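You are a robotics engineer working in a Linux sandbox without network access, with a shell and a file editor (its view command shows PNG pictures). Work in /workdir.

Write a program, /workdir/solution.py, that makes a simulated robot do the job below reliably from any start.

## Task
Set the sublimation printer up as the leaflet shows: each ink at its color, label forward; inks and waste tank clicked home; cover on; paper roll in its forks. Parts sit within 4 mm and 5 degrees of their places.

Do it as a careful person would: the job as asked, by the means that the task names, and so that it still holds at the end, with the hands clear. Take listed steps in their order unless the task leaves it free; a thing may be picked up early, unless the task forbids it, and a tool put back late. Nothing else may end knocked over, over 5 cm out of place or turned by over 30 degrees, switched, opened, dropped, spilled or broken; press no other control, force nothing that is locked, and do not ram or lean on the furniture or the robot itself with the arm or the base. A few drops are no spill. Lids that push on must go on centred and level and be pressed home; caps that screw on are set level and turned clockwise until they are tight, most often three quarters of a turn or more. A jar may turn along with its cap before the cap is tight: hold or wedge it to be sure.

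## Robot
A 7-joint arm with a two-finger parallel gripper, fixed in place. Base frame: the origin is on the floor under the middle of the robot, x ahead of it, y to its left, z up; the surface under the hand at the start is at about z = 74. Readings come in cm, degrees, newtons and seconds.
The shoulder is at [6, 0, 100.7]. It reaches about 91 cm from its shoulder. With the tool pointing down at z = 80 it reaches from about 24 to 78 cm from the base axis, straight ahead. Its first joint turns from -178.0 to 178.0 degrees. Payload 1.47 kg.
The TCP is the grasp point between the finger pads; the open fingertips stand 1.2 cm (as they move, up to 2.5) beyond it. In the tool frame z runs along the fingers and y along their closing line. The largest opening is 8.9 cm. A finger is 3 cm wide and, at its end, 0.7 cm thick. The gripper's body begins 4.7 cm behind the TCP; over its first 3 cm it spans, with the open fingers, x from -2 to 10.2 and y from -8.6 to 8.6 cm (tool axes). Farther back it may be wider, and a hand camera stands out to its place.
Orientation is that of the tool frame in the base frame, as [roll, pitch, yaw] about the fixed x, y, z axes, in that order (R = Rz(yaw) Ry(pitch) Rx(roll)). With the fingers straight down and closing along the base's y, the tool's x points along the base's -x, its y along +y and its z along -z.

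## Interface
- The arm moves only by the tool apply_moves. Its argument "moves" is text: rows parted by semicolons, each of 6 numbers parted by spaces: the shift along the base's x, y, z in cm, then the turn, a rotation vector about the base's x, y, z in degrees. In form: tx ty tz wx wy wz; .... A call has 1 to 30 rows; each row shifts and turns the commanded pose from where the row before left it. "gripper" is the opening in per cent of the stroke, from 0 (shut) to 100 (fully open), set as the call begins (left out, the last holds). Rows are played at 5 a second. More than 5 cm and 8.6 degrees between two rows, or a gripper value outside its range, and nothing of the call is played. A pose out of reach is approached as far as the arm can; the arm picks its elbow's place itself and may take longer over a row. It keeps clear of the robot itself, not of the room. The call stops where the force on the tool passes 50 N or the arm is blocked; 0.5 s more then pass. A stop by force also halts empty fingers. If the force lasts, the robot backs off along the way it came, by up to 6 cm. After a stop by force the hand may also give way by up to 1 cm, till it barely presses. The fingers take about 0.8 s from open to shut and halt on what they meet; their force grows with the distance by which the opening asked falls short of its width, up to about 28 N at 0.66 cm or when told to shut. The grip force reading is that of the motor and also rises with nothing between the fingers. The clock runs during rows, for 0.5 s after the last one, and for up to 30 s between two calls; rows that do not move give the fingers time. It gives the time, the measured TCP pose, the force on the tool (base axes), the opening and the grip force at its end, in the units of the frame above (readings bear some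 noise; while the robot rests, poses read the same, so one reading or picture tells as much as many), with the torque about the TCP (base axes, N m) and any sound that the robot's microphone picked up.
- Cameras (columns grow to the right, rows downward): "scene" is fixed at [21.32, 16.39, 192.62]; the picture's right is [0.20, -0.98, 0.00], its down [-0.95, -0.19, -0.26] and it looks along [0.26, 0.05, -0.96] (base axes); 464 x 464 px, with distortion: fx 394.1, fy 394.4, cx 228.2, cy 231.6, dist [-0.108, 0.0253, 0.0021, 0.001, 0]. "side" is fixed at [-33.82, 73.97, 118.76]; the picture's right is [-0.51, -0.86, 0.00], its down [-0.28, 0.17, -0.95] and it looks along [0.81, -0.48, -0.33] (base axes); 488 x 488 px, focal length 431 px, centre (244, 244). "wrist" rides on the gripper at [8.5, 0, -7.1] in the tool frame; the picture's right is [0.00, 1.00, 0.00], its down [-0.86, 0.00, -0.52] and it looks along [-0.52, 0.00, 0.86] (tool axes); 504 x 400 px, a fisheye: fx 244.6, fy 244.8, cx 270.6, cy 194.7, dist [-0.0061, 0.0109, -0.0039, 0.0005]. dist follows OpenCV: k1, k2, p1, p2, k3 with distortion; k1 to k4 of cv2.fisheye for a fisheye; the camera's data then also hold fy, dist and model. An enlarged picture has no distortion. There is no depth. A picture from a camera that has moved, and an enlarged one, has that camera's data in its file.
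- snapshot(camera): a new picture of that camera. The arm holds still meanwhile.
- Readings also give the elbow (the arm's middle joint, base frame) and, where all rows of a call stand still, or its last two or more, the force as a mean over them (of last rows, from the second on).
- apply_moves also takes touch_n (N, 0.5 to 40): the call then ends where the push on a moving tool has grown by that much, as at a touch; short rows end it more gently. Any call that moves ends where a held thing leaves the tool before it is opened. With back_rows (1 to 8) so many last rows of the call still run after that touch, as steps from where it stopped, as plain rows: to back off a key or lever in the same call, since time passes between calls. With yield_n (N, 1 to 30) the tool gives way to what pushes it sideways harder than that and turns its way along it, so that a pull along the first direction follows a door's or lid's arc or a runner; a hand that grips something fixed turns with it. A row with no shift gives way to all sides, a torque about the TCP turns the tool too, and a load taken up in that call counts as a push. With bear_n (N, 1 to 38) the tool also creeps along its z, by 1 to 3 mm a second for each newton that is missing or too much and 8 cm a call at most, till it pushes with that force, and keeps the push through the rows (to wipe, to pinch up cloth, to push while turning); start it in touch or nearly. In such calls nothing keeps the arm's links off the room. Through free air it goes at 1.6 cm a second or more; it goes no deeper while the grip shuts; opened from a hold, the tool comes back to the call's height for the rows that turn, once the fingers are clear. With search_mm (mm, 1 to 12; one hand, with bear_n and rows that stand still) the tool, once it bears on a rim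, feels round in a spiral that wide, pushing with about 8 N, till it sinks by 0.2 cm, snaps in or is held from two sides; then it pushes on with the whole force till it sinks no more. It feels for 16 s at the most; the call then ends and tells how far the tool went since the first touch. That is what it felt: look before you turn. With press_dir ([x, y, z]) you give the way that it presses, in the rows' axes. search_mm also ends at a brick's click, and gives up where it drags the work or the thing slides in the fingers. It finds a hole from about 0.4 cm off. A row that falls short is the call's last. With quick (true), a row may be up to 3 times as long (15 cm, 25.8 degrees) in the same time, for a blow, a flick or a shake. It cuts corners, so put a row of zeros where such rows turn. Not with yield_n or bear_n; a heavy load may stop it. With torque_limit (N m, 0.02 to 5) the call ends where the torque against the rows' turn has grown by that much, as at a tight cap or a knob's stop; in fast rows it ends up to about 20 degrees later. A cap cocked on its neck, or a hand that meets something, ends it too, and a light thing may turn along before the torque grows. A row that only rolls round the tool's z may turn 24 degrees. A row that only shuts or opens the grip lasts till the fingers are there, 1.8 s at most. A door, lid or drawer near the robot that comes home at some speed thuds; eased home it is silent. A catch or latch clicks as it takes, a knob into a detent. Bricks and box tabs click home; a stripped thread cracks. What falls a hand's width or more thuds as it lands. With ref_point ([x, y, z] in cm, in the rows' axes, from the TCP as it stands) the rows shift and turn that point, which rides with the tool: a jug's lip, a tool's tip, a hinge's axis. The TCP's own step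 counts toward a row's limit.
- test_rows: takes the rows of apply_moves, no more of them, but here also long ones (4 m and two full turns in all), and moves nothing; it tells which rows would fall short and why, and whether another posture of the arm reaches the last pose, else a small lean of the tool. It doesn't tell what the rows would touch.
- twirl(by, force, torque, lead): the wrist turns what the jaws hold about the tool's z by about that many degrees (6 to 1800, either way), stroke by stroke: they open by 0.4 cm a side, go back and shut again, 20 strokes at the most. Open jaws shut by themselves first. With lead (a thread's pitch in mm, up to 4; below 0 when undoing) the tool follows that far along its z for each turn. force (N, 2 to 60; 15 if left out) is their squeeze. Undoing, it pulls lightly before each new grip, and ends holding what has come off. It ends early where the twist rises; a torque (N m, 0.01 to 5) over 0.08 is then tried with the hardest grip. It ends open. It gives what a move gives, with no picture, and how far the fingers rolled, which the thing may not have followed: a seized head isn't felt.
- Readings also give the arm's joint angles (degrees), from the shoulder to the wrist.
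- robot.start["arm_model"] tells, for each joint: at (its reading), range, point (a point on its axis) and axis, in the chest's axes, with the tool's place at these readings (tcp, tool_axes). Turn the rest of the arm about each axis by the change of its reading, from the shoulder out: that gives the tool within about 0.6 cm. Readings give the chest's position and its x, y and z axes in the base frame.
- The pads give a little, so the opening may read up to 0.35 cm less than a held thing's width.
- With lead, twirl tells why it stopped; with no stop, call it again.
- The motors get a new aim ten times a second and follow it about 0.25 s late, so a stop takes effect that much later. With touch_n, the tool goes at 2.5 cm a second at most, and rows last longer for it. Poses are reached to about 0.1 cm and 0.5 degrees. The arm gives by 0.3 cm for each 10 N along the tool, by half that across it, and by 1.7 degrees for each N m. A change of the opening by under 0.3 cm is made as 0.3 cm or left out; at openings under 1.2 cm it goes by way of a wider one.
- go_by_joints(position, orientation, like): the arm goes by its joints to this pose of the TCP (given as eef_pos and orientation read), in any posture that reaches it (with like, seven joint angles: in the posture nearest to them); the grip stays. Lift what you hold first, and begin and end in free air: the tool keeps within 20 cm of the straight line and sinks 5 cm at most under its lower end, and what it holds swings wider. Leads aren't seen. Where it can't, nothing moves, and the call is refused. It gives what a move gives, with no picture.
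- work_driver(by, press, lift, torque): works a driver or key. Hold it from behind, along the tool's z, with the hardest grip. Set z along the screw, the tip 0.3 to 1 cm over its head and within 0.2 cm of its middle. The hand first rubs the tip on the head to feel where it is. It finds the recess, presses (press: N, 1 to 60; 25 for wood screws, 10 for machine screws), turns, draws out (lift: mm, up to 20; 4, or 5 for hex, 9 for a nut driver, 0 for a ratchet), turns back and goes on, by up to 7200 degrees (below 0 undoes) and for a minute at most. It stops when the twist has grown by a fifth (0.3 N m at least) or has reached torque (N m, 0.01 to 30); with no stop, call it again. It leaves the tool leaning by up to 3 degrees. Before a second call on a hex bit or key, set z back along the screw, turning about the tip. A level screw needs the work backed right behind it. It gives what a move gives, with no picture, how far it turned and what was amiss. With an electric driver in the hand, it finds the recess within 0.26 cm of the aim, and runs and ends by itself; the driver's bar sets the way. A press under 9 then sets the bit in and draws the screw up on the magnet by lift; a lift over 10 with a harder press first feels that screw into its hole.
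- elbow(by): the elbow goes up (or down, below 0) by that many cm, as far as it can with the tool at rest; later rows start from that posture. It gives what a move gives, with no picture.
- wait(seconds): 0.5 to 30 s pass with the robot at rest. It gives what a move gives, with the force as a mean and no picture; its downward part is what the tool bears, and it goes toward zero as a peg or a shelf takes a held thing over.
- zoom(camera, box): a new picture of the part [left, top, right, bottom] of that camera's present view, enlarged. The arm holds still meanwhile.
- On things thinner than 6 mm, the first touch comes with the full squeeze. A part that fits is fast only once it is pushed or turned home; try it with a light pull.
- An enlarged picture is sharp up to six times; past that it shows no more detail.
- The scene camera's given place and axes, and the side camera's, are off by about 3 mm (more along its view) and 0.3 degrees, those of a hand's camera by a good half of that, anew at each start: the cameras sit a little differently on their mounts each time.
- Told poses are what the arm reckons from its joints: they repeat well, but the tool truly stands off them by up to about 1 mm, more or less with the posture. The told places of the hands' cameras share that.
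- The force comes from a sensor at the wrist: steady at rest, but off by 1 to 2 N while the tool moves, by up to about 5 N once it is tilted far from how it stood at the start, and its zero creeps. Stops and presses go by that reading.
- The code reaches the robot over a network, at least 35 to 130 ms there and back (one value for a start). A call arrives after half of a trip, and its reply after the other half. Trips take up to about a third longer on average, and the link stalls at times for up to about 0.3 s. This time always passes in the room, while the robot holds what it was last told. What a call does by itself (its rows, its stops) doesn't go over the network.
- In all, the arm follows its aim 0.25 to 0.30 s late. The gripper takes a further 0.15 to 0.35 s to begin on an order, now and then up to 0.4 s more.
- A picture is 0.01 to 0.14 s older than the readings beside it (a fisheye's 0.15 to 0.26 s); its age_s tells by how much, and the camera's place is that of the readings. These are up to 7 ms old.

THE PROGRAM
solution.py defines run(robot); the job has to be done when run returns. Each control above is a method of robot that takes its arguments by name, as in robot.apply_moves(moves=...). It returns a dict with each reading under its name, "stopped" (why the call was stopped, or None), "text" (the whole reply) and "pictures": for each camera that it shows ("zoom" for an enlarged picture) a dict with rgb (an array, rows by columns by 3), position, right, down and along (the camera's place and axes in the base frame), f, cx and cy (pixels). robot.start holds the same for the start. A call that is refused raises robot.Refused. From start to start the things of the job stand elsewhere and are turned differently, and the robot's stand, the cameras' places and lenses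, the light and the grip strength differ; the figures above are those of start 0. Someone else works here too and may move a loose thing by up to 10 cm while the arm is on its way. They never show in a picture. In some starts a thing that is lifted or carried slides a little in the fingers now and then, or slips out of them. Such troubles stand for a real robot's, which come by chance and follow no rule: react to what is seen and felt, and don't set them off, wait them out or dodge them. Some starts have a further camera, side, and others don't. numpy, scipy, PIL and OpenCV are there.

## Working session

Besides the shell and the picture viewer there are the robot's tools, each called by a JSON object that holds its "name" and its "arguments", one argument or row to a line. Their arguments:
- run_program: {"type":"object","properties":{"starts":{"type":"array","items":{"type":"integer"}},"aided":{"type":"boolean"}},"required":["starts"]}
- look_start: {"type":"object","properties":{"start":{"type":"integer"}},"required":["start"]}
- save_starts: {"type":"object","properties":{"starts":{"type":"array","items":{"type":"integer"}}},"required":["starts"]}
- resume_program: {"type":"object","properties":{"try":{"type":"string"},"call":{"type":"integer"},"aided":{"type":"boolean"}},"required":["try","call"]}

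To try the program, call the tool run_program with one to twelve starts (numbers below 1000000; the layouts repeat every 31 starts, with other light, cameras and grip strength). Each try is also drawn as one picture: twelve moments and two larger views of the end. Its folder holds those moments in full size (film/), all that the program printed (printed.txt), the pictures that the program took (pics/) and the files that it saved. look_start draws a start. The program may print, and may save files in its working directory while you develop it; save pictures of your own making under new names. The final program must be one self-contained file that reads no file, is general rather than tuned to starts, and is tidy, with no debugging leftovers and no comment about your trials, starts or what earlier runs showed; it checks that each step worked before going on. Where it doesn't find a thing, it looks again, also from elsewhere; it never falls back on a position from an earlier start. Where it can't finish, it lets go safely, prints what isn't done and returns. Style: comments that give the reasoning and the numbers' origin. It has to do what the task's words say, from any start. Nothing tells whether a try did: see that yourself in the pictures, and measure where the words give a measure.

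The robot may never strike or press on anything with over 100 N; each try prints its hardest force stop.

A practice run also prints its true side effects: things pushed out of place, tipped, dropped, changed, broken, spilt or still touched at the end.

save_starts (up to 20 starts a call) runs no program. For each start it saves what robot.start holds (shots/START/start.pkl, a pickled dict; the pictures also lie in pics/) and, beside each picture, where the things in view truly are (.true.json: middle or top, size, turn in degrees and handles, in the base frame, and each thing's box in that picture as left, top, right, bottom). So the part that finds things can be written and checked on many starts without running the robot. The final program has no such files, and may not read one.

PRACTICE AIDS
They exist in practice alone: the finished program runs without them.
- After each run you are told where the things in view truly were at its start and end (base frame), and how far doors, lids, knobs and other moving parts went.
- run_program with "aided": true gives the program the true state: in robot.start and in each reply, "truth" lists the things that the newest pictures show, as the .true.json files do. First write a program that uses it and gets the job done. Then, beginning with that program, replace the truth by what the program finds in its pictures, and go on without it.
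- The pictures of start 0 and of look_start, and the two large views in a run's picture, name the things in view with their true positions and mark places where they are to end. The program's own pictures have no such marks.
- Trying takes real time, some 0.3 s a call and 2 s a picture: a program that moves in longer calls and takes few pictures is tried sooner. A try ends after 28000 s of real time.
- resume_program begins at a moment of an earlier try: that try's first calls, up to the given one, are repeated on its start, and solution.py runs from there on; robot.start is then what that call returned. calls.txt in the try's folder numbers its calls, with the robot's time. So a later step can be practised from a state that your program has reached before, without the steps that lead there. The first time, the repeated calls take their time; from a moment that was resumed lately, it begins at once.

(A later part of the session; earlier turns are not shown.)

```bash
cd /workdir; cat src/10_* src/20_* src/30_*
```

```text
import copy
import functools
import itertools
from types import SimpleNamespace

import cv2
import numpy as np
from scipy.spatial import ConvexHull
from scipy.spatial.transform import Rotation

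# ----------------------------------------------------------------------------
# Geometry. Lengths are cm, angles degrees, poses 4 x 4 matrices.
# ----------------------------------------------------------------------------

X, Y, Z = np.eye(3)


def pose(rotation=None, position=(0, 0, 0)):
    m = np.eye(4)
    m[:3, 3] = position
    if rotation is not None:
        m[:3, :3] = rotation
    return m


def shift(x, y=None, z=None):
    return pose(None, x if y is None else (x, y, z))


def turn(axis, degrees):
    return pose(cv2.Rodrigues(np.radians(degrees) * np.asarray(axis, float))[0])


def nudge(v):
    """The pose of a shift v[:3] and a rotation vector v[3:]."""
    return shift(v[:3]) @ turn(v[3:], 1.0)


def inverse(m):
    return pose(m[:3, :3].T, -m[:3, :3].T @ m[:3, 3])


def apply(m, points):
    """Points through one pose, or through each of a stack of poses."""
    points = np.asarray(points, float)
    if m.ndim == 2:
        return points @ m[:3, :3].T + m[:3, 3]
    return points @ m[:, :3, :3].transpose(0, 2, 1) + m[:, None, :3, 3]


def difference(a, b):
    """The shift and the rotation vector, in outer axes, that take pose a to pose b."""
    rotation = Rotation.from_matrix(b[:3, :3] @ a[:3, :3].T).as_rotvec(degrees=True)
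    return np.r_[b[:3, 3] - a[:3, 3], rotation]


def length(v):
    return np.linalg.norm(v, axis=-1)


def unit(v):
    v = np.asarray(v, float)
    return v / np.maximum(length(v), 1e-9)[..., None]


def axes_from(z, y):
    """The rotation whose z is given and whose y comes nearest to the given one."""
    z = unit(z)
    x = unit(np.cross(y, z))
    return np.c_[x, np.cross(z, x), z]


def grid(*values):
    return np.array(list(itertools.product(*values)), float)


class Box:
    """A box given by its ranges along the axes of a frame."""

    def __init__(self, xs, ys, zs, frame=np.eye(4)):
        ranges = np.sort(np.array([xs, ys, zs], float), axis=1)
        self.half = (ranges[:, 1] - ranges[:, 0]) / 2
        self.frame = frame @ shift(ranges.mean(axis=1))

    def at(self, frame, grown=0.0):
        return Box(*[(-h, h) for h in self.half + grown], frame @ self.frame)

    def surface(self, spacing):
        """Points on all faces, corners included."""
        points = grid(*[np.linspace(-h, h, int(np.ceil(2 * h / spacing)) + 1) for h in self.half])
        return apply(self.frame, points[(np.abs(points) > self.half - 1e-6).any(axis=1)])

    def distance(self, points):
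        """Signed distance of points from the box."""
        out = np.abs(apply(inverse(self.frame), points)) - self.half
        return length(np.maximum(out, 0)) + np.minimum(out.max(axis=-1), 0)

    def hides(self, eye, points):
        """Whether the box stands between the eye and each point."""
        local = inverse(self.frame)
        start = apply(local, eye)
        ray = apply(local, points) - start
        ray = np.where(np.abs(ray) < 1e-9, 1e-9, ray)
        a, b = (-self.half - start) / ray, (self.half - start) / ray
        enter, leave = np.minimum(a, b).max(axis=-1), np.maximum(a, b).min(axis=-1)
        return (enter < leave) & (enter < 1) & (leave > 0)


def gaps(points, radii, boxes):
    """For each set of balls (sets, balls, 3), its smallest gap to any of the boxes."""
    least = np.full(len(points), 99.0)
    if not len(points):
        return least
    middle = points.mean(axis=1)
    reach = (length(points - middle[:, None]) + radii).max(axis=1)
    for box in boxes:
        near = box.distance(middle) - reach < np.minimum(least, 6.0)
        if near.any():
            least[near] = np.minimum(least[near], (box.distance(points[near]) - radii).min(axis=1))
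    return least


# ----------------------------------------------------------------------------
# The hand's shape and the arm's kinematics.
# ----------------------------------------------------------------------------

FULL_OPENING = 8.89


def fingertip(opening):
    """How far the fingertips stand beyond the TCP.

    The fingers ride on links 5.5 cm long, which gives the data sheet's 1.2 cm
    when open and 2.5 cm at most.
    """
    return np.sqrt(5.5 ** 2 - (opening / 2 - 0.9) ** 2) - 3.0


def hand_boxes(opening):
    """The hand in the tool frame, measured from pictures of it: fingers first, then the rest."""
    tip, inner = fingertip(opening), opening / 2
    boxes = []
    for s in (1, -1):
        boxes += [Box((-1.6, 1.6), (s * inner, s * (inner + 0.7)), (tip - 4.0, tip)),
                  Box((-0.9, 0.9), (s * inner, s * (inner + 1.35)), (tip - 4.0, tip - 0.8))]
    for s in (1, -1):
        boxes += [Box((-1.5, 1.5), (s * (inner - 0.1), s * (inner + 1.7)), (-5.0, tip - 4.0)),
                  Box((-0.7, 0.7), (s * inner, s * (inner + 3.0)), (-8.5, tip - 4.7)),
                  Box((-0.7, 0.7), (s * inner, s * (5.6 + 0.34 * opening)), (-8.5, tip - 6.0))]
    return boxes + [Box((-2.3, 2.3), (-5, 5), (-8, -4.7)), Box((-3.1, 3.1), (-5, 5), (-11.5, -8)),
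                    Box((-3.7, 3.7), (-4.6, 4.6), (-15, -11.5)), Box((-5.6, -3), (-2, 2), (-12.2, -7.8))]


def hand_balls(opening, spacing=2.1):
    """The hand as balls (centres, radii): its boxes' surfaces, the camera on its stalk, the flange."""
    points = np.vstack([box.surface(spacing) for box in hand_boxes(opening)])
    balls = np.array([[9.2, 0, -8.2, 1.9], [7.0, 0, -9.9, 1.0], [5.0, 0, -11.3, 1.2], [0, -4.7, -16.6, 1.4],
                      [0, 0, -16.5, 4.2], [0, 0, -20, 4.6], [0, 0, -24, 4.8], [0, 0, -27, 4.8]])
    return np.vstack([points, balls[:, :3]]), np.r_[np.zeros(len(points)), balls[:, 3]]


def hand_gaps(tools, openings, obstacles, needed):
    """The hand's gap to the obstacles at each tool pose; once it is under needed it isn't refined."""
    least = np.full(len(tools), 99.0)
    for spacing, count in ((99, 32), (99, None), (2.1, None)):  # the fingers' corners, all corners, all over
        for opening in openings:
            centres, radii = hand_balls(opening, spacing)
            left = least >= needed
            least[left] = np.minimum(least[left], gaps(apply(tools[left], centres[:count]), radii[:count], obstacles))
    return least


def tool_pose(reading):
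    rotation = Rotation.from_euler("xyz", reading["orientation"], degrees=True).as_matrix()
    return pose(rotation, reading["eef_pos"])


class Arm:
    """Forward and inverse kinematics for many postures at once, from the robot's own arm model."""

    LINK_RADII = np.array([7.0, 8.0, 7.0, 7.0, 7.0, 7.5, 5.0])

    def __init__(self, start):
        model = start["arm_model"]
        chest = pose(np.array(start["chest axes"]).T, start["chest position"])
        self.zero = np.array(model["at"], float)
        self.points = apply(chest, model["point"])
        self.axes = unit(np.array(model["axis"]) @ chest[:3, :3].T)
        self.tool = tool_pose(start)
        self.shoulder = self.points[1]
        # Room is left at each joint's ends for the small moves that follow a plan.
        self.limits = np.array(model["range"], float) + [7, -7]
        self.limits[3, 0] = 33  # the elbow is straight at 23 degrees

    def forward(self, q):
        """Tool poses, and a point and the axis of each joint, for postures q (n, 7)."""
        q = np.atleast_2d(q)
        frame = np.tile(np.eye(4), (len(q), 1, 1))
        points, axes = np.empty((2, len(q), 7, 3))
        for i, (point, axis) in enumerate(zip(self.points, self.axes)):
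            points[:, i] = frame[:, :3, :3] @ point + frame[:, :3, 3]
            axes[:, i] = frame[:, :3, :3] @ axis
            k = np.cross(np.eye(3), axis)
            angle = np.radians(q[:, i] - self.zero[i])[:, None, None]
            joint = np.tile(np.eye(4), (len(q), 1, 1))
            joint[:, :3, :3] += np.sin(angle) * k + (1 - np.cos(angle)) * (k @ k)
            joint[:, :3, 3] = point - joint[:, :3, :3] @ point
            frame = frame @ joint
        return frame @ self.tool, points, axes

    def links(self, points):
        """Centres of the balls that stand for the upper arm, the elbow, the forearm and the wrist."""
        shoulder, elbow, wrist, flange = points[:, 1], points[:, 3], points[:, 5], points[:, 6]
        forearm = [elbow + t * (wrist - elbow) for t in (0, 0.25, 0.5, 0.75, 1)]
        return np.stack([(shoulder + elbow) / 2] + forearm + [flange], axis=1)

    def strain(self, q):
        """A cost for nearing joint limits, swinging the elbow out sideways, and folding the hand in."""
        room = np.minimum(q - self.limits[:, 0], self.limits[:, 1] - q)
        return ((np.maximum(1 - room / 22, 0) ** 2).sum(axis=-1) + (q[..., 2] / 70) ** 2
                + (np.maximum(q[..., 3] - 130, 0) / 25) ** 2)

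    def reach(self, goals, q, rounds=30, relax=True):
        """Damped least squares from postures q to the goals; gives postures and which got there."""
        q = np.array(q, float)
        for step in range(rounds):
            tool, points, axes = self.forward(q)
            spin = Rotation.from_matrix(goals[:, :3, :3] @ tool[:, :3, :3].transpose(0, 2, 1)).as_rotvec()
            error = np.c_[(goals[:, :3, 3] - tool[:, :3, 3]) / 30, spin]  # 30 cm count as one radian
            jac = np.concatenate([np.cross(axes, tool[:, None, :3, 3] - points) / 30, axes], axis=2)
            low, high = q - self.limits[:, 0], self.limits[:, 1] - q
            mobility = np.where(np.minimum(low, high) < 0.5, 0.03, 1.0)[:, :, None]
            wish = np.zeros_like(q)
            if relax and step < rounds - 6:
                wish = np.radians(0.4 * (np.maximum(22 - low, 0) - np.maximum(22 - high, 0)))
                wish[:, 2] -= np.radians(0.08 * q[:, 2])
            rest = error - np.einsum("nj,njk->nk", wish, jac)
            gram = jac.transpose(0, 2, 1) @ (mobility * jac) + 3e-4 * np.eye(6)
            move = np.degrees(wish + (mobility * jac @ np.linalg.solve(gram, rest[:, :, None]))[:, :, 0])
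            move *= 25 / np.maximum(np.abs(move).max(axis=1, keepdims=True), 25)
            q = np.clip(q + move, self.limits[:, 0], self.limits[:, 1])
        return q, length(error) < 0.003

    def postures(self, goals):
        """Elbow-up postures for each goal, from seeds all round the wrist: (goal's index, posture)."""
        goals = np.asarray(goals)
        wrist = goals[:, :3, 3] - 24.7 * goals[:, :3, 2] - self.shoulder  # 24.7 cm: TCP to the wrist's plane
        index = np.repeat(np.flatnonzero(length(wrist) < 72.5), 9)  # 64.9 cm of arm and 7.6 of wrist offset
        if not len(index):
            return index, np.zeros((0, 7))
        q = np.tile([0.0, 15, 0, 90, 0, 80, 0], (len(index), 1))
        q[:, 0] = np.degrees(np.arctan2(wrist[index, 1], wrist[index, 0]))
        q[:, [4, 6]] = np.tile(grid((-70, 0, 70), (-125, 0, 125)), (len(index) // 9, 1))
        q, reached = self.reach(goals[index], q)
        reached &= (self.forward(q)[1][:, 3, 2] > self.shoulder[2] - 6) & (np.abs(q[:, 2]) < 100)
        index, q = index[reached], q[reached]
        _, first = np.unique(np.c_[index, np.round(q[:, [4, 6]] / 40)], axis=0, return_index=True)
        return index[first], q[first]


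# ----------------------------------------------------------------------------
# Shapes as the cameras see them.
# ----------------------------------------------------------------------------


class Solid:
    """A convex body: the hull of some corners, swollen by a rounding radius."""

    def __init__(self, corners, rounding=0.0, clear=False, buried=False):
        self.corners = np.array(corners, float)
        self.rounding = rounding
        self.clear = clear  # hides nothing
        self.buried = buried  # its lowest face lies on another solid
        self.planes = np.unique(ConvexHull(self.corners).equations.round(5) + 0.0, axis=0)

    def edges(self):
        """Rows of: both ends, the normals of both faces, the rounding, and whether it shows as a crease."""
        on = np.abs(self.corners @ self.planes[:, :3].T + self.planes[:, 3]) < 1e-3
        for i, j in zip(*np.nonzero(np.triu(on.T.astype(int) @ on >= 2, 1))):
            ends = self.corners[on[:, i] & on[:, j]][:2]
            a, b = self.planes[i, :3], self.planes[j, :3]
            if not (self.buried and min(a[2], b[2]) < -0.99):
                yield ends[0], ends[1], a, b, self.rounding, a @ b < 0.5 and not (self.rounding or self.clear)

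    def hides(self, eye, points):
        """Whether the body, but for a thin skin, stands between the eye and each point."""
        height = self.planes[:, :3] @ eye + self.planes[:, 3] - 0.5 * self.rounding + 0.03
        rate = (points - eye) @ self.planes[:, :3].T
        cross = -height / np.where(np.abs(rate) < 1e-9, 1e-9, rate)
        enter = np.where(rate < 0, cross, 0).max(axis=1)
        return enter < np.minimum(np.where(rate < 0, 1, cross).min(axis=1), 1)


def block(x, y, z0, z1, rounding=0.0, chamfer=0.0, **kind):
    """A solid of half widths x and y, from height z0 to z1, its foot chamfered."""
    x, y, z1 = x - rounding, y - rounding, z1 - rounding
    corners = grid((-x, x), (-y, y), (z0 + chamfer, z1))
    if chamfer:
        corners = np.vstack([corners, grid((chamfer - x, x - chamfer), (chamfer - y, y - chamfer), [z0])])
    return Solid(corners, rounding, **kind)


def drum(x0, x1, radius):
    """A cylinder along x."""
    angles = np.arange(28) * 2 * np.pi / 28
    return Solid([(x, radius * np.cos(a), radius * np.sin(a)) for x in (x0, x1) for a in angles])


def outline(x0, x1, y0, y1, z, sides=(0, 1, 2, 3)):
    """The edges of a level rectangle (front, right, back, left), as rows like a solid's."""
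    corners = np.array([(x0, y0, z), (x1, y0, z), (x1, y1, z), (x0, y1, z), (x0, y0, z)], float)
    return [(corners[i], corners[i + 1], Z, Z, 0.0, True) for i in sides]


def spots(points, normal=(0, 0, 0)):
    """Rows of a point and the way its surface faces; with no normal it counts from all sides."""
    return np.c_[points, np.tile(normal, (len(points), 1))]


def skin(x, y, z0, z1):
    """Spots on the sides and the top of a block, a little in from its edges."""
    xs, ys, zs = (np.linspace(a + 0.4, b - 0.4, 3) if b - a > 1.9 else [(a + b) / 2]
                  for a, b in ((-x, x), (-y, y), (z0, z1)))
    return np.vstack([spots(grid(xs, ys, [z1]), Z)] + [spots(grid([s * x], ys, zs), s * X) for s in (1, -1)]
                     + [spots(grid(xs, [s * y], zs), s * Y) for s in (1, -1)])


class Shape:
    """Points along a thing's edges, and spots where its mark colour must and must not show."""

    def __init__(self, solids, marked, plain, lines=(), spacing=0.45):
        self.solids = [solid for solid in solids if not solid.clear]
        self.marked, self.plain = marked, plain
        rows = []
        for a, b, *faces in [edge for solid in solids for edge in solid.edges()] + list(lines):
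            count = int(np.clip(length(b - a) / spacing + 0.3, 0, 22))
            rows += [(a + (b - a) * (k + 0.75) / (count + 0.5), unit(b - a), *faces) for k in range(count)]
        self.points, self.along, self.face_a, self.face_b, self.rounding, self.crease = map(np.array, zip(*rows))

    def seen_from(self, eye):
        """The edge points that show from an eye in the shape's own frame, and their directions."""
        sight = unit(eye - self.points)
        a, b = (self.face_a * sight).sum(axis=1), (self.face_b * sight).sum(axis=1)
        # A crease counts only if both faces show well; else it merges with the outline next to it.
        shows = (a * b < 0) | (self.crease & (np.minimum(a, b) > 0.12))
        outward = unit(np.cross(self.along, sight))
        outward *= np.sign((outward * (self.face_a + self.face_b)).sum(axis=1))[:, None]
        points, along = (self.points + outward * self.rounding[:, None])[shows], self.along[shows]
        for solid in self.solids:
            free = ~solid.hides(eye, points)
            points, along = points[free], along[free]
        return points, along
```

```bash
cd /workdir; cat src/40_* src/50_*
```

```text
# ----------------------------------------------------------------------------
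# Pictures, and fitting shapes to them.
# ----------------------------------------------------------------------------


def camera_pose(picture):
    axes = np.c_[picture["right"], picture["down"], picture["along"]]
    return pose(Rotation.from_matrix(axes).as_matrix(), picture["position"])


def lookup(image, pixels):
    """The image's values at pixel positions (..., 2), interpolated; a pixel's middle is at .5."""
    flat = pixels.reshape(-1, 2).astype(np.float32) - 0.5
    count = len(flat)
    flat = np.resize(flat, (count // 1024 + 1, 1024, 2))  # remap takes no very long rows
    values = cv2.remap(image, flat, None, cv2.INTER_LINEAR, borderMode=cv2.BORDER_REPLICATE)
    return values.reshape(-1, *image.shape[2:])[:count].reshape(pixels.shape[:-1] + image.shape[2:])


class View:
    """An enlarged (so undistorted) picture, its camera's pose, and the boxes known to block the sight."""

    # Hue and least saturation of each colour. Wood is yellowish too, but duller and redder.
    HUES = {"yellow": (50, 0.5), "wood": (30, 0.2), "green": (135, 0.2), "cyan": (197, 0.35), "magenta": (333, 0.3)}

    def __init__(self, picture, camera, blinds=()):
        self.camera, self.eye, self.blinds = camera, camera[:3, 3], list(blinds)
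        self.focal, self.centre = picture["f"], np.array([picture["cx"], picture["cy"]])
        rgb = cv2.GaussianBlur(np.asarray(picture["rgb"], np.float32), (0, 0), 0.8)
        self.size = np.array(rgb.shape[1::-1])
        # Most of any view is grey bench and grey printer, which gives the camera's colour cast.
        tint = (rgb / (rgb.mean(axis=2, keepdims=True) + 1))[::4, ::4].reshape(-1, 3)
        grey = np.ptp(tint, axis=1)
        self.rgb = rgb / np.median(tint[grey <= np.percentile(grey, 50)], axis=0).clip(0.5)
        # In logarithms an edge has the same step in light and in shade.
        self.log = np.log(self.rgb + 20)
        self.vivid = np.ptp(self.rgb, axis=2) / (self.rgb.max(axis=2) + 10)
        self.cache = {}

    def behind(self, boxes):
        """The same view with more blinds."""
        view = copy.copy(self)
        view.blinds = self.blinds + [box for box in boxes if box.distance(self.eye) > 0]
        return view

    def pixels(self, local):
        """Pixel positions of points given in the camera's frame."""
        return self.centre + self.focal * local[..., :2] / np.maximum(local[..., 2:], 0.1)

    def sees(self, points, margin=4):
        """Which points (base frame) are in the picture and not behind a known blind."""
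        local = apply(inverse(self.camera), points)
        pixels = self.pixels(local)
        free = (local[..., 2] > 2) & (pixels > margin).all(axis=-1) & (pixels < self.size - margin).all(axis=-1)
        for box in self.blinds:
            if free.any():
                free[free] = ~box.hides(self.eye, points[free])
        return free

    def values(self, image, points):
        return lookup(image, self.pixels(apply(inverse(self.camera), points)))

    def mark(self, colour):
        """A map that is higher by about 1 where the colour shows than on the greys around it."""
        if colour not in self.cache:
            if colour == "black":
                image = -self.log.max(axis=2) / 0.35
            elif colour == "white":
                image = self.log.min(axis=2) / 0.45
            else:
                hue = cv2.cvtColor(self.rgb.astype(np.float32), cv2.COLOR_RGB2HSV)[..., 0]
                wanted, least = self.HUES[colour]
                off = np.abs((hue - wanted + 180) % 360 - 180)
                image = np.clip((self.vivid - least) / 0.15, 0, 1) * np.clip((22 - off) / 10, 0, 1)
            self.cache[colour] = image.astype(np.float32)
        return self.cache[colour]

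    def edge_maps(self, slack):
        """For 8 directions, how surely (0 to 1) an edge runs that way within slack pixels."""
        if "edges" not in self.cache:
            dx, dy = (cv2.Sobel(self.log, cv2.CV_32F, *order, scale=0.125) for order in ((1, 0), (0, 1)))
            xx, yy, xy = (cv2.GaussianBlur(m.mean(axis=2), (0, 0), 1.0) for m in (dx * dx, dy * dy, dx * dy))
            strength = np.hypot(xx - yy, 2 * xy) ** 0.5
            grain = np.median(strength) + 3e-4
            sure = 1 - np.exp(-np.maximum(strength / grain - 1.6, 0) / 3)
            across = np.arctan2(2 * xy, xx - yy) / 2
            self.cache["edges"] = [(sure * np.sin(across - k * np.pi / 8) ** 16).astype(np.float32) for k in range(8)]
        if slack not in self.cache:
            disc = cv2.getStructuringElement(cv2.MORPH_ELLIPSE, (2 * slack + 1,) * 2)
            self.cache[slack] = np.stack([cv2.GaussianBlur(cv2.dilate(m, disc), (0, 0), 0.3 + slack / 2)
                                          for m in self.cache["edges"]], axis=2)
        return self.cache[slack]

    def rate_colour(self, shape, colour, poses, careful=False):
        """For each pose, how much more (0 to 1) the colour shows on the shape's mark than off it."""
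        local = inverse(self.camera) @ poses
        levels = []
        for rows in (shape.marked, shape.plain):
            points = apply(local, rows[:, :3])
            facing = -((rows[:, 3:] @ local[:, :3, :3].transpose(0, 2, 1)) * unit(points)).sum(axis=2)
            weight = np.where(rows[:, 3:].any(axis=1), np.maximum(facing - 0.15, 0), 0.5)
            if careful:
                weight = weight * self.sees(apply(poses[len(poses) // 2], rows[:, :3]))
            levels.append((lookup(self.mark(colour), self.pixels(points)), weight))
        (marked, on), (plain, off) = levels
        ground = (plain * off).sum(axis=1, keepdims=True) / (off.sum(axis=1, keepdims=True) + 1e-6)
        return (np.clip(marked - ground, 0, 1) * on).sum(axis=1) / (on.sum(axis=1) + 0.1) * off.any(axis=1)

    def rate_edges(self, shape, poses, slack):
        """For each pose, how well (0 to 1) the shape's edges are met within slack cm; and which points are in sight.

        The poses must lie close together: the middle one decides which edges show.
        """
        middle = poses[len(poses) // 2]
        eye = apply(inverse(middle), self.eye)
        points, along = shape.seen_from(eye)
        free = self.sees(apply(middle, points))
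        if free.sum() < 8:
            return np.zeros(len(poses)), np.zeros(1, bool)
        points, along = points[free], along[free]
        local = inverse(self.camera) @ poses
        pixels = self.pixels(apply(local, points))
        way = self.pixels(apply(local, points + 0.01 * along)) - pixels
        way = np.round(np.arctan2(way[..., 1], way[..., 0]) * 8 / np.pi).astype(int) % 8
        maps = self.edge_maps(int(np.clip(round(slack * self.focal / length(eye)), 1, 10)))
        column, row = np.clip(pixels, 0, self.size - 1).astype(int).transpose(2, 0, 1)
        return maps[row, column, way].mean(axis=1), free

    def trace(self, shape, local, reach):
        """Find the edges near those of a shape posed in the camera's frame, within reach cm.

        Gives the shape's points, the pixels where their edges lie, the edges' normals and
        weights that turn a miss in pixels into one in standard deviations.
        """
        points, along = shape.seen_from(inverse(local)[:3, 3])
        free = self.sees(apply(self.camera @ local, points), margin=6)
        points, along = points[free], along[free]
        if not len(points):
            return points, np.zeros((0, 2)), np.zeros((0, 2)), np.zeros(0)
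        seen = apply(local, points)
        pixels = self.pixels(seen)
        way = unit(self.pixels(apply(local, points + 0.01 * along)) - pixels)
        normal = way[:, ::-1] * [-1, 1]
        scale = self.focal / seen[:, 2]
        span = np.maximum(reach * scale, 1.5)
        steps = np.arange(-np.ceil(min(span.max() * 1.5, 30)) - 2, np.ceil(min(span.max() * 1.5, 30)) + 2.1, 0.5)
        strip = (pixels[:, None, None] + steps[:, None, None] * normal[:, None, None]
                 + np.arange(-3, 4, 1.5)[:, None] * way[:, None, None])
        profile = lookup(self.log, strip).mean(axis=2)
        slope = length(profile[:, 4:] - profile[:, :-4])
        steps = steps[3:-3]
        before, top, after = slope[:, :-2], slope[:, 1:-1], slope[:, 2:]
        # A step of 6 % over two pixels is a clear edge; grain alone gives under 2 %.
        merit = (top >= before) * (top > after) * np.sqrt(top) * (1 - np.exp(-(top / 0.05) ** 2))
        merit = merit * np.exp(-(steps / span[:, None]) ** 2)
        rows, best = np.arange(len(points)), merit.argmax(axis=1)
        before, top, after = before[rows, best], top[rows, best], after[rows, best]
        offset = steps[best] + 0.25 * np.clip((before - after) / np.minimum(before - 2 * top + after, -1e-9), -1, 1)
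        clear = (merit[rows, best] > 0) * (1 - np.exp(-(top / 0.05) ** 2))
        return points, pixels + offset[:, None] * normal, normal, clear / np.hypot(0.4, 0.025 * scale)


def fit(shape, views, place, spread, reaches=(0.3, 0.2, 0.12, 0.08)):
    """Adjust some unknowns till the shape's edges lie on those in the views.

    place(v, view) gives the shape's pose in that view's camera frame for the unknowns v, which
    are expected to be zero give or take spread. Returns v and the share of edge points that match.
    """
    v, share = np.zeros(len(spread)), 0.0
    for reach in reaches:
        traces = [view.trace(shape, place(v, view), reach) for view in views]
        if sum(len(trace[0]) for trace in traces) < 10:
            return v, 0.0

        def misses(u):
            return np.concatenate([((view.pixels(apply(place(u, view), points)) - found) * normal).sum(axis=1) * weight
                                   for view, (points, found, normal, weight) in zip(views, traces)])

        miss = misses(v)
        jac = np.stack([(misses(v + 1e-3 * e) - miss) / 1e-3 for e in np.eye(len(v))], axis=1)
        prior, step = 1 / np.square(spread), np.zeros(len(v))
        for _ in range(6):
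            # Neighbours on one edge err alike, so five points count as one; outliers count little.
            weight = 0.2 / (1 + ((miss + jac @ step) / (reach / 0.06)) ** 2) ** 2
            step = -np.linalg.solve(jac.T @ (weight[:, None] * jac) + np.diag(prior), jac.T @ (weight * miss) + prior * v)
        v = v + step
        clear = np.concatenate([trace[3] > 0.3 * trace[3].max(initial=0) for trace in traces])
        share = float(np.mean(clear & (np.abs(miss + jac @ step) < 2.0)))
    return v, share


def refit(shape, views, guess, spread, pivot=None, **options):
    """Fit a shape's pose; the spread is that of shifts along and turns about the pivot frame's axes."""
    pivot = shift(guess[:3, 3]) if pivot is None else pivot
    rest = inverse(pivot) @ guess
    v, share = fit(shape, views, lambda u, view: inverse(view.camera) @ pivot @ nudge(u) @ rest, spread, **options)
    return pivot @ nudge(v) @ rest, share


def best_match(view, shape, colour, batches, adjust, slack=0.25, tries=4):
    """The best of many guessed poses, fitted: (score, pose). Each batch holds like poses.

    adjust(guess) fits a guess and gives the pose and the share of its edge points that match.
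    """
    rated = []
    for poses in batches:
        edges, in_sight = view.rate_edges(shape, poses, slack)
        scores = (edges + 0.6 * view.rate_colour(shape, colour, poses, True)) * min(1.0, 0.5 + in_sight.mean())
        rated.append((scores.max(), poses[scores.argmax()]))
    best = (0.0, None)
    for _, guess in sorted(rated, key=lambda pair: -pair[0])[:tries]:
        found, share = adjust(guess)
        best = max(best, (match_score(view, shape, colour, found, share), found), key=lambda pair: pair[0])
    return best


def match_score(view, shape, colour, found, share):
    """0 to 1: edges and colour must both agree, and a glimpse counts less than a full sight."""
    edges, in_sight = view.rate_edges(shape, found[None], 0.08)
    colours = view.rate_colour(shape, colour, found[None], True)[0]
    # What is faced of its case is grey or white, unlike the wood and the floor, whose shadows may pass for black.
    case = shape.plain if colour in View.HUES else np.vstack([shape.plain, shape.marked])
    faced = (case[:, 3:] * unit(apply(inverse(found), view.eye) - case[:, :3])).sum(axis=1) > 0.3
    points = apply(found, case[faced, :3])
    tinted = view.values(view.vivid, points[view.sees(points)]) > 0.25
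    return ((edges[0] + share) / 2 * min(1.0, 0.2 + 1.3 * colours) * min(1.0, 0.45 + 0.8 * in_sight.mean())
            * (1 - tinted.sum() / (len(tinted) + 4)))


def guesses(view, kind, colour, rests, places, count=24):
    """Batches of likely poses of a thing that rests on one of the places, going by its mark's colour."""
    scale = view.focal / max(length(view.eye - places.mean(axis=0)), 1.0)
    image = view.mark(colour)
    blur = min(0.25 * kind.mark_size * scale, 12.0)
    blobs = cv2.GaussianBlur(image, (0, 0), blur) - cv2.GaussianBlur(image, (0, 0), 5 * blur)
    found = []
    for number, rest in enumerate(rests):
        mark = apply(rest, kind.mark)
        seeds = places + [0, 0, mark[2]]
        strength = view.values(blobs, seeds + [0, 0, 0.4 * kind.mark_size])
        order = np.argsort(-strength)[:min(6000, int((strength > 0.15).sum()))]
        seeds = seeds[order][view.sees(seeds[order] + [0, 0, 0.4 * kind.mark_size])][:1200]
        if not len(seeds):
            continue
        for yaw in np.arange(0, kind.period(rest), kind.yaw_step):
            poses = np.tile(turn(Z, yaw) @ shift(-mark) @ rest, (len(seeds), 1, 1))
            poses[:, :3, 3] += seeds
            scores = view.rate_colour(kind.shape, colour, poses)
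            for _ in range(5):  # the best few places for this yaw
                k = scores.argmax()
                if scores[k] < 0.25:
                    break
                found.append((scores[k], number, yaw, seeds[k], poses[k]))
                scores[length(seeds - seeds[k]) < 2.5] = 0
    kept = []
    for entry in sorted(found, key=lambda entry: -entry[0]):
        alike = [k for k in kept if k[1] == entry[1] and length(k[3] - entry[3]) < 3]
        if len(kept) < count * len(rests) and sum(abs(k[2] - entry[2]) < 45 for k in alike) < 3:
            kept.append(entry)
    steps = grid(*[np.arange(-0.8, 0.81, 0.4)] * 2, [0])
    return [np.array([shift(step) @ entry[4] for step in steps]) for entry in kept]


# ----------------------------------------------------------------------------
# The printer and its parts. Sizes were measured from pictures of them.
# The printer's frame: origin on the bench under its middle, x to its right, y to its back.
# ----------------------------------------------------------------------------

BENCH_HEIGHT = 74.0  # as the task gives it; the printer's fit corrects it
DECK = 10.7  # the printer's top
RIM = 11.45  # the top of the ink bay's frame
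ROW_Y = -5.21  # the slots and the tank's well lie on one line
SLOT_XS = -13.84 + 3.015 * np.arange(4)
WELL_X = 12.53
FORK_Y = 7.22
INK_COLOURS = ("black", "cyan", "magenta", "yellow")

PRINTER_BOXES = [Box((-18, 18), (-11.5, 11.5), (0, DECK)), Box((-15.43, -3.2), (-8.2, -2.2), (DECK, RIM)),
                 Box((-13, -12), (4.6, 9.8), (DECK, 15.6)), Box((12, 13), (4.6, 9.8), (DECK, 15.6))]

# What the hand keeps out of around the printer: the bench, the next table, the wall, the shelf,
# the leaflet that leans on it, and the next job's things further along the bench.
BENCH = Box((-45, 130), (-24, 46), (-20, 0))
KEEP_OUT = [BENCH, Box((-130, -46), (-36, 46), (-20, 1)), Box((-130, -58), (-36, 46), (0, 12)),
            Box((-130, 130), (45, 70), (-20, 120)), Box((-25.5, 25.5), (22.3, 46), (0, 10.3)),
            Box((-23.5, 23.5), (0, 20), (0, 29.5), shift(0, 23.3, 10) @ turn(X, -23)),
            Box((50.5, 130), (-20, 12), (0, 11)), Box((59, 130), (14, 46), (0, 32))]


class Kind:
    """What is known of one kind of thing, in its own frame: z up as fitted, origin under its middle."""

    def __init__(self, shape, boxes, mark, mark_size, rests, yaw_step=12.0, grips=(), landmarks=(), spins=(0,)):
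        self.shape, self.boxes = shape, boxes
        self.mark, self.mark_size = np.array(mark, float), mark_size  # middle and width of its telltale patch
        self.yaw_step = yaw_step
        self.grips = grips  # (box, index of the axis that the fingers close along, cost)
        self.landmarks = landmarks  # spots that show how it sits in the hand
        self.spins = [turn(X, angle) for angle in spins]  # turns that change nothing of a round thing
        self.surface = np.vstack([box.surface(2.0) for box in boxes])
        self.top = self.surface[:, 2].max()
        self.middle = boxes[0].frame[:3, 3]
        # The ways it can lie on a level surface, the usual one first.
        self.rests = [shift(0, 0, -apply(r, self.surface)[:, 2].min()) @ r for r in rests]

    def period(self, rest):
        """All parts look the same turned half round their z, so upright half the yaws are enough."""
        return 180 if abs(rest[2, 2]) > 0.9 and self is not PRINTER else 360


def printer_kind():
    lines = outline(-18, 18, -11.5, 11.5, DECK) + outline(-11.84, 11.84, 1.81, 2.64, DECK)  # top, paper slit
    lines += outline(-0.88, 8.14, -8.0, -2.99, DECK) + outline(9.96, 15.11, -8.08, -2.36, DECK)  # notice, well
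    for x in SLOT_XS:
        lines += outline(x - 1.1, x + 1.1, -10.92, -9.11, DECK)  # the colour labels
    bay = Solid(grid((-15.43, -3.2), (-8.2, -2.2), (DECK, RIM)), clear=True)
    dark = np.vstack([grid(np.linspace(-15.2, -3.4, 5), (-8, -5.2, -2.4), [RIM]), grid(np.linspace(-10, 10, 6), [2.22], [DECK])])
    light = np.vstack([grid((-14, -8, -2, 4, 10, 16), (0.3, 4), [DECK]), grid((-17, -1.8, 3, 17), (-9.5, -4), [DECK])])
    return Kind(Shape([bay], spots(dark), spots(light), lines), PRINTER_BOXES, (-9.3, ROW_Y, RIM - 2), 5.0, [np.eye(4)], 3.0)


def ink_kind():
    """The label is on the narrow side that faces -y."""
    solids = [block(1.1, 2.5, 0, 5.6, chamfer=0.25), block(1.1, 2.5, 5.6, 7.0, rounding=0.12, buried=True)]
    body = skin(1.1, 2.5, 2.5, 5.3)
    around = spots([(0, 3.8, 6.3), (0, -3.8, 6.3), (0, 1.5, 9), (0, -1.5, 9)])
    box = Box((-1.1, 1.1), (-2.5, 2.5), (0, 7))
    return Kind(Shape(solids, skin(1.1, 2.5, 5.6, 7.0), np.vstack([body[body[:, 5] == 0], around])), [box],
                (0, 0, 6.3), 1.6, [turn(Y, -90), turn(X, 90), np.eye(4), turn(X, 180)],
                grips=[(box, 1, 0.0), (box, 0, 0.2), (box, 2, 0.6)], landmarks=skin(1.1, 2.5, 0, 1.8)[9:])


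def handled_kind(body, handle, body_grips, **looks):
    """A block with a handle along x on top: half widths and the height of each one's top."""
    (x, y, deck), (hx, hy, top) = body, handle
    solids = [block(x, y, 0, deck, **looks), block(hx, hy, deck, top, rounding=0.2, buried=True)]
    around = np.vstack([grid((-hx / 2, hx / 2), (-2.2, 2.2), [top - 0.5]), grid((-hx - 1.5, hx + 1.5), [0], [top - 0.5])])
    boxes = [Box((-x, x), (-y, y), (0, deck)), Box((-hx, hx), (-hy, hy), (deck, top))]
    grips = [(boxes[1], 1, 0.0), (boxes[1], 0, 1.2)] + [(boxes[0], axis, 0.9) for axis in body_grips]
    return Kind(Shape(solids, skin(hx, hy, deck, top), spots(around)), boxes, (0, 0, (deck + top) / 2), 1.5,
                [np.eye(4), turn(X, 90), turn(Y, 90), turn(X, 180)], grips=grips,
                landmarks=spots(grid((-x, x), (-y, y), [deck]), Z))


def roll_kind():
    """Paper, two flanges and the axle, along x; here the origin is on the axis."""
    solids = [drum(-10.8, 10.8, 2.5), drum(10.8, 11.2, 2.8), drum(-11.2, -10.8, 2.8)]
    around = np.vstack([grid((-8, -3, 3, 8), (-4.2, 4.2), [1]), grid((-12.8, 12.8), (-1.8, 1.8), [0])])
    boxes = [Box((-11.2, 11.2), (-2.7, 2.7), (-2.8, 2.8)), Box((-13.8, 13.8), (-0.5, 0.5), (-0.5, 0.5))]
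    return Kind(Shape(solids, spots(grid(np.linspace(-9, 9, 7), (-1.5, 0, 1.5), [0])), spots(around), spacing=0.7),
                boxes, (0, 0, 0), 4.5, [np.eye(4)], 4.0, grips=[(Box((-3, 3), (-2.5, 2.5), (-0.9, 0.9)), 1, 0.0)],
                landmarks=spots(grid((-10.8, 10.8), (-1.0, 1.0), [2.6]), Z), spins=(0, 15, -15, 30, -30, 45, -45))


def cradle_kind():
    """The roll's wooden cradle: a board with chocks at its ends."""
    around = np.vstack([grid((-6, 0, 6), (-4.5, 4.5), [1]), grid((-11, 11), (-1.5, 1.5), [1])])
    boxes = [Box((-9, 9), (-3, 3), (0, 0.9)), Box((5.5, 9), (-3.2, 3.2), (0, 2.3)), Box((-9, -5.5), (-3.2, 3.2), (0, 2.3))]
    return Kind(Shape([block(9, 3, 0, 0.8)], spots(grid(np.linspace(-8, 8, 5), (-2.2, 0, 2.2), [0.8])), spots(around)),
                boxes, (0, 0, 0), 4.5, [np.eye(4)], 5.0)


PRINTER, INK, ROLL, CRADLE = printer_kind(), ink_kind(), roll_kind(), cradle_kind()
COVER = handled_kind((6.5, 3.4, 4.3), (2.2, 0.65, 5.9), (1,), clear=True)
TANK = handled_kind((2.5, 2.8, 4.0), (1.75, 0.7, 5.8), (0, 1), chamfer=0.2)


class Part:
    """One thing on the bench, and where it belongs in the printer's frame."""

    def __init__(self, name, kind, colour, home=None, entry=0.0, drops=(0.0,), clicks=False):
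        self.name, self.kind, self.colour = name, kind, colour
        self.home = home
        self.entry = entry  # how far above home it first meets the printer
        self.drops = drops  # heights above home at which it may be let go, the best first
        self.clicks = clicks
        self.pose = None  # in the base frame, while it is known
        self.level = True  # it stands on a level surface of known height
        self.facing_known = False  # an ink's label has been seen, or its back
        self.clicked = self.done = False

    def put(self, where):
        """Note its pose; a roll's spin about its own axis means nothing."""
        self.pose = where if self.kind is not ROLL else pose(
            axes_from(np.cross(where[:3, 0], np.cross(Z, where[:3, 0])), np.cross(Z, where[:3, 0])), where[:3, 3])

    def boxes(self, grown=0.0):
        return [] if self.pose is None else [box.at(self.pose, grown) for box in self.kind.boxes]


def job_parts():
    """The parts in the leaflet's order: inks, cover, tank, roll. The inks' homes are read off the labels."""
    inks = [Part(f"{colour} ink", INK, colour, None, 3.85, (1.9, 2.3, 2.7), clicks=True) for colour in INK_COLOURS]
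    return inks + [Part("cover", COVER, "black", shift(SLOT_XS.mean(), ROW_Y, DECK), 4.0),
                   Part("waste tank", TANK, "green", shift(WELL_X, ROW_Y, DECK - 3.2), 3.2, (0.8, 1.4, 2.0), clicks=True),
                   Part("paper roll", ROLL, "white", shift(0, FORK_Y, DECK + 3.5), 2.4)]
```

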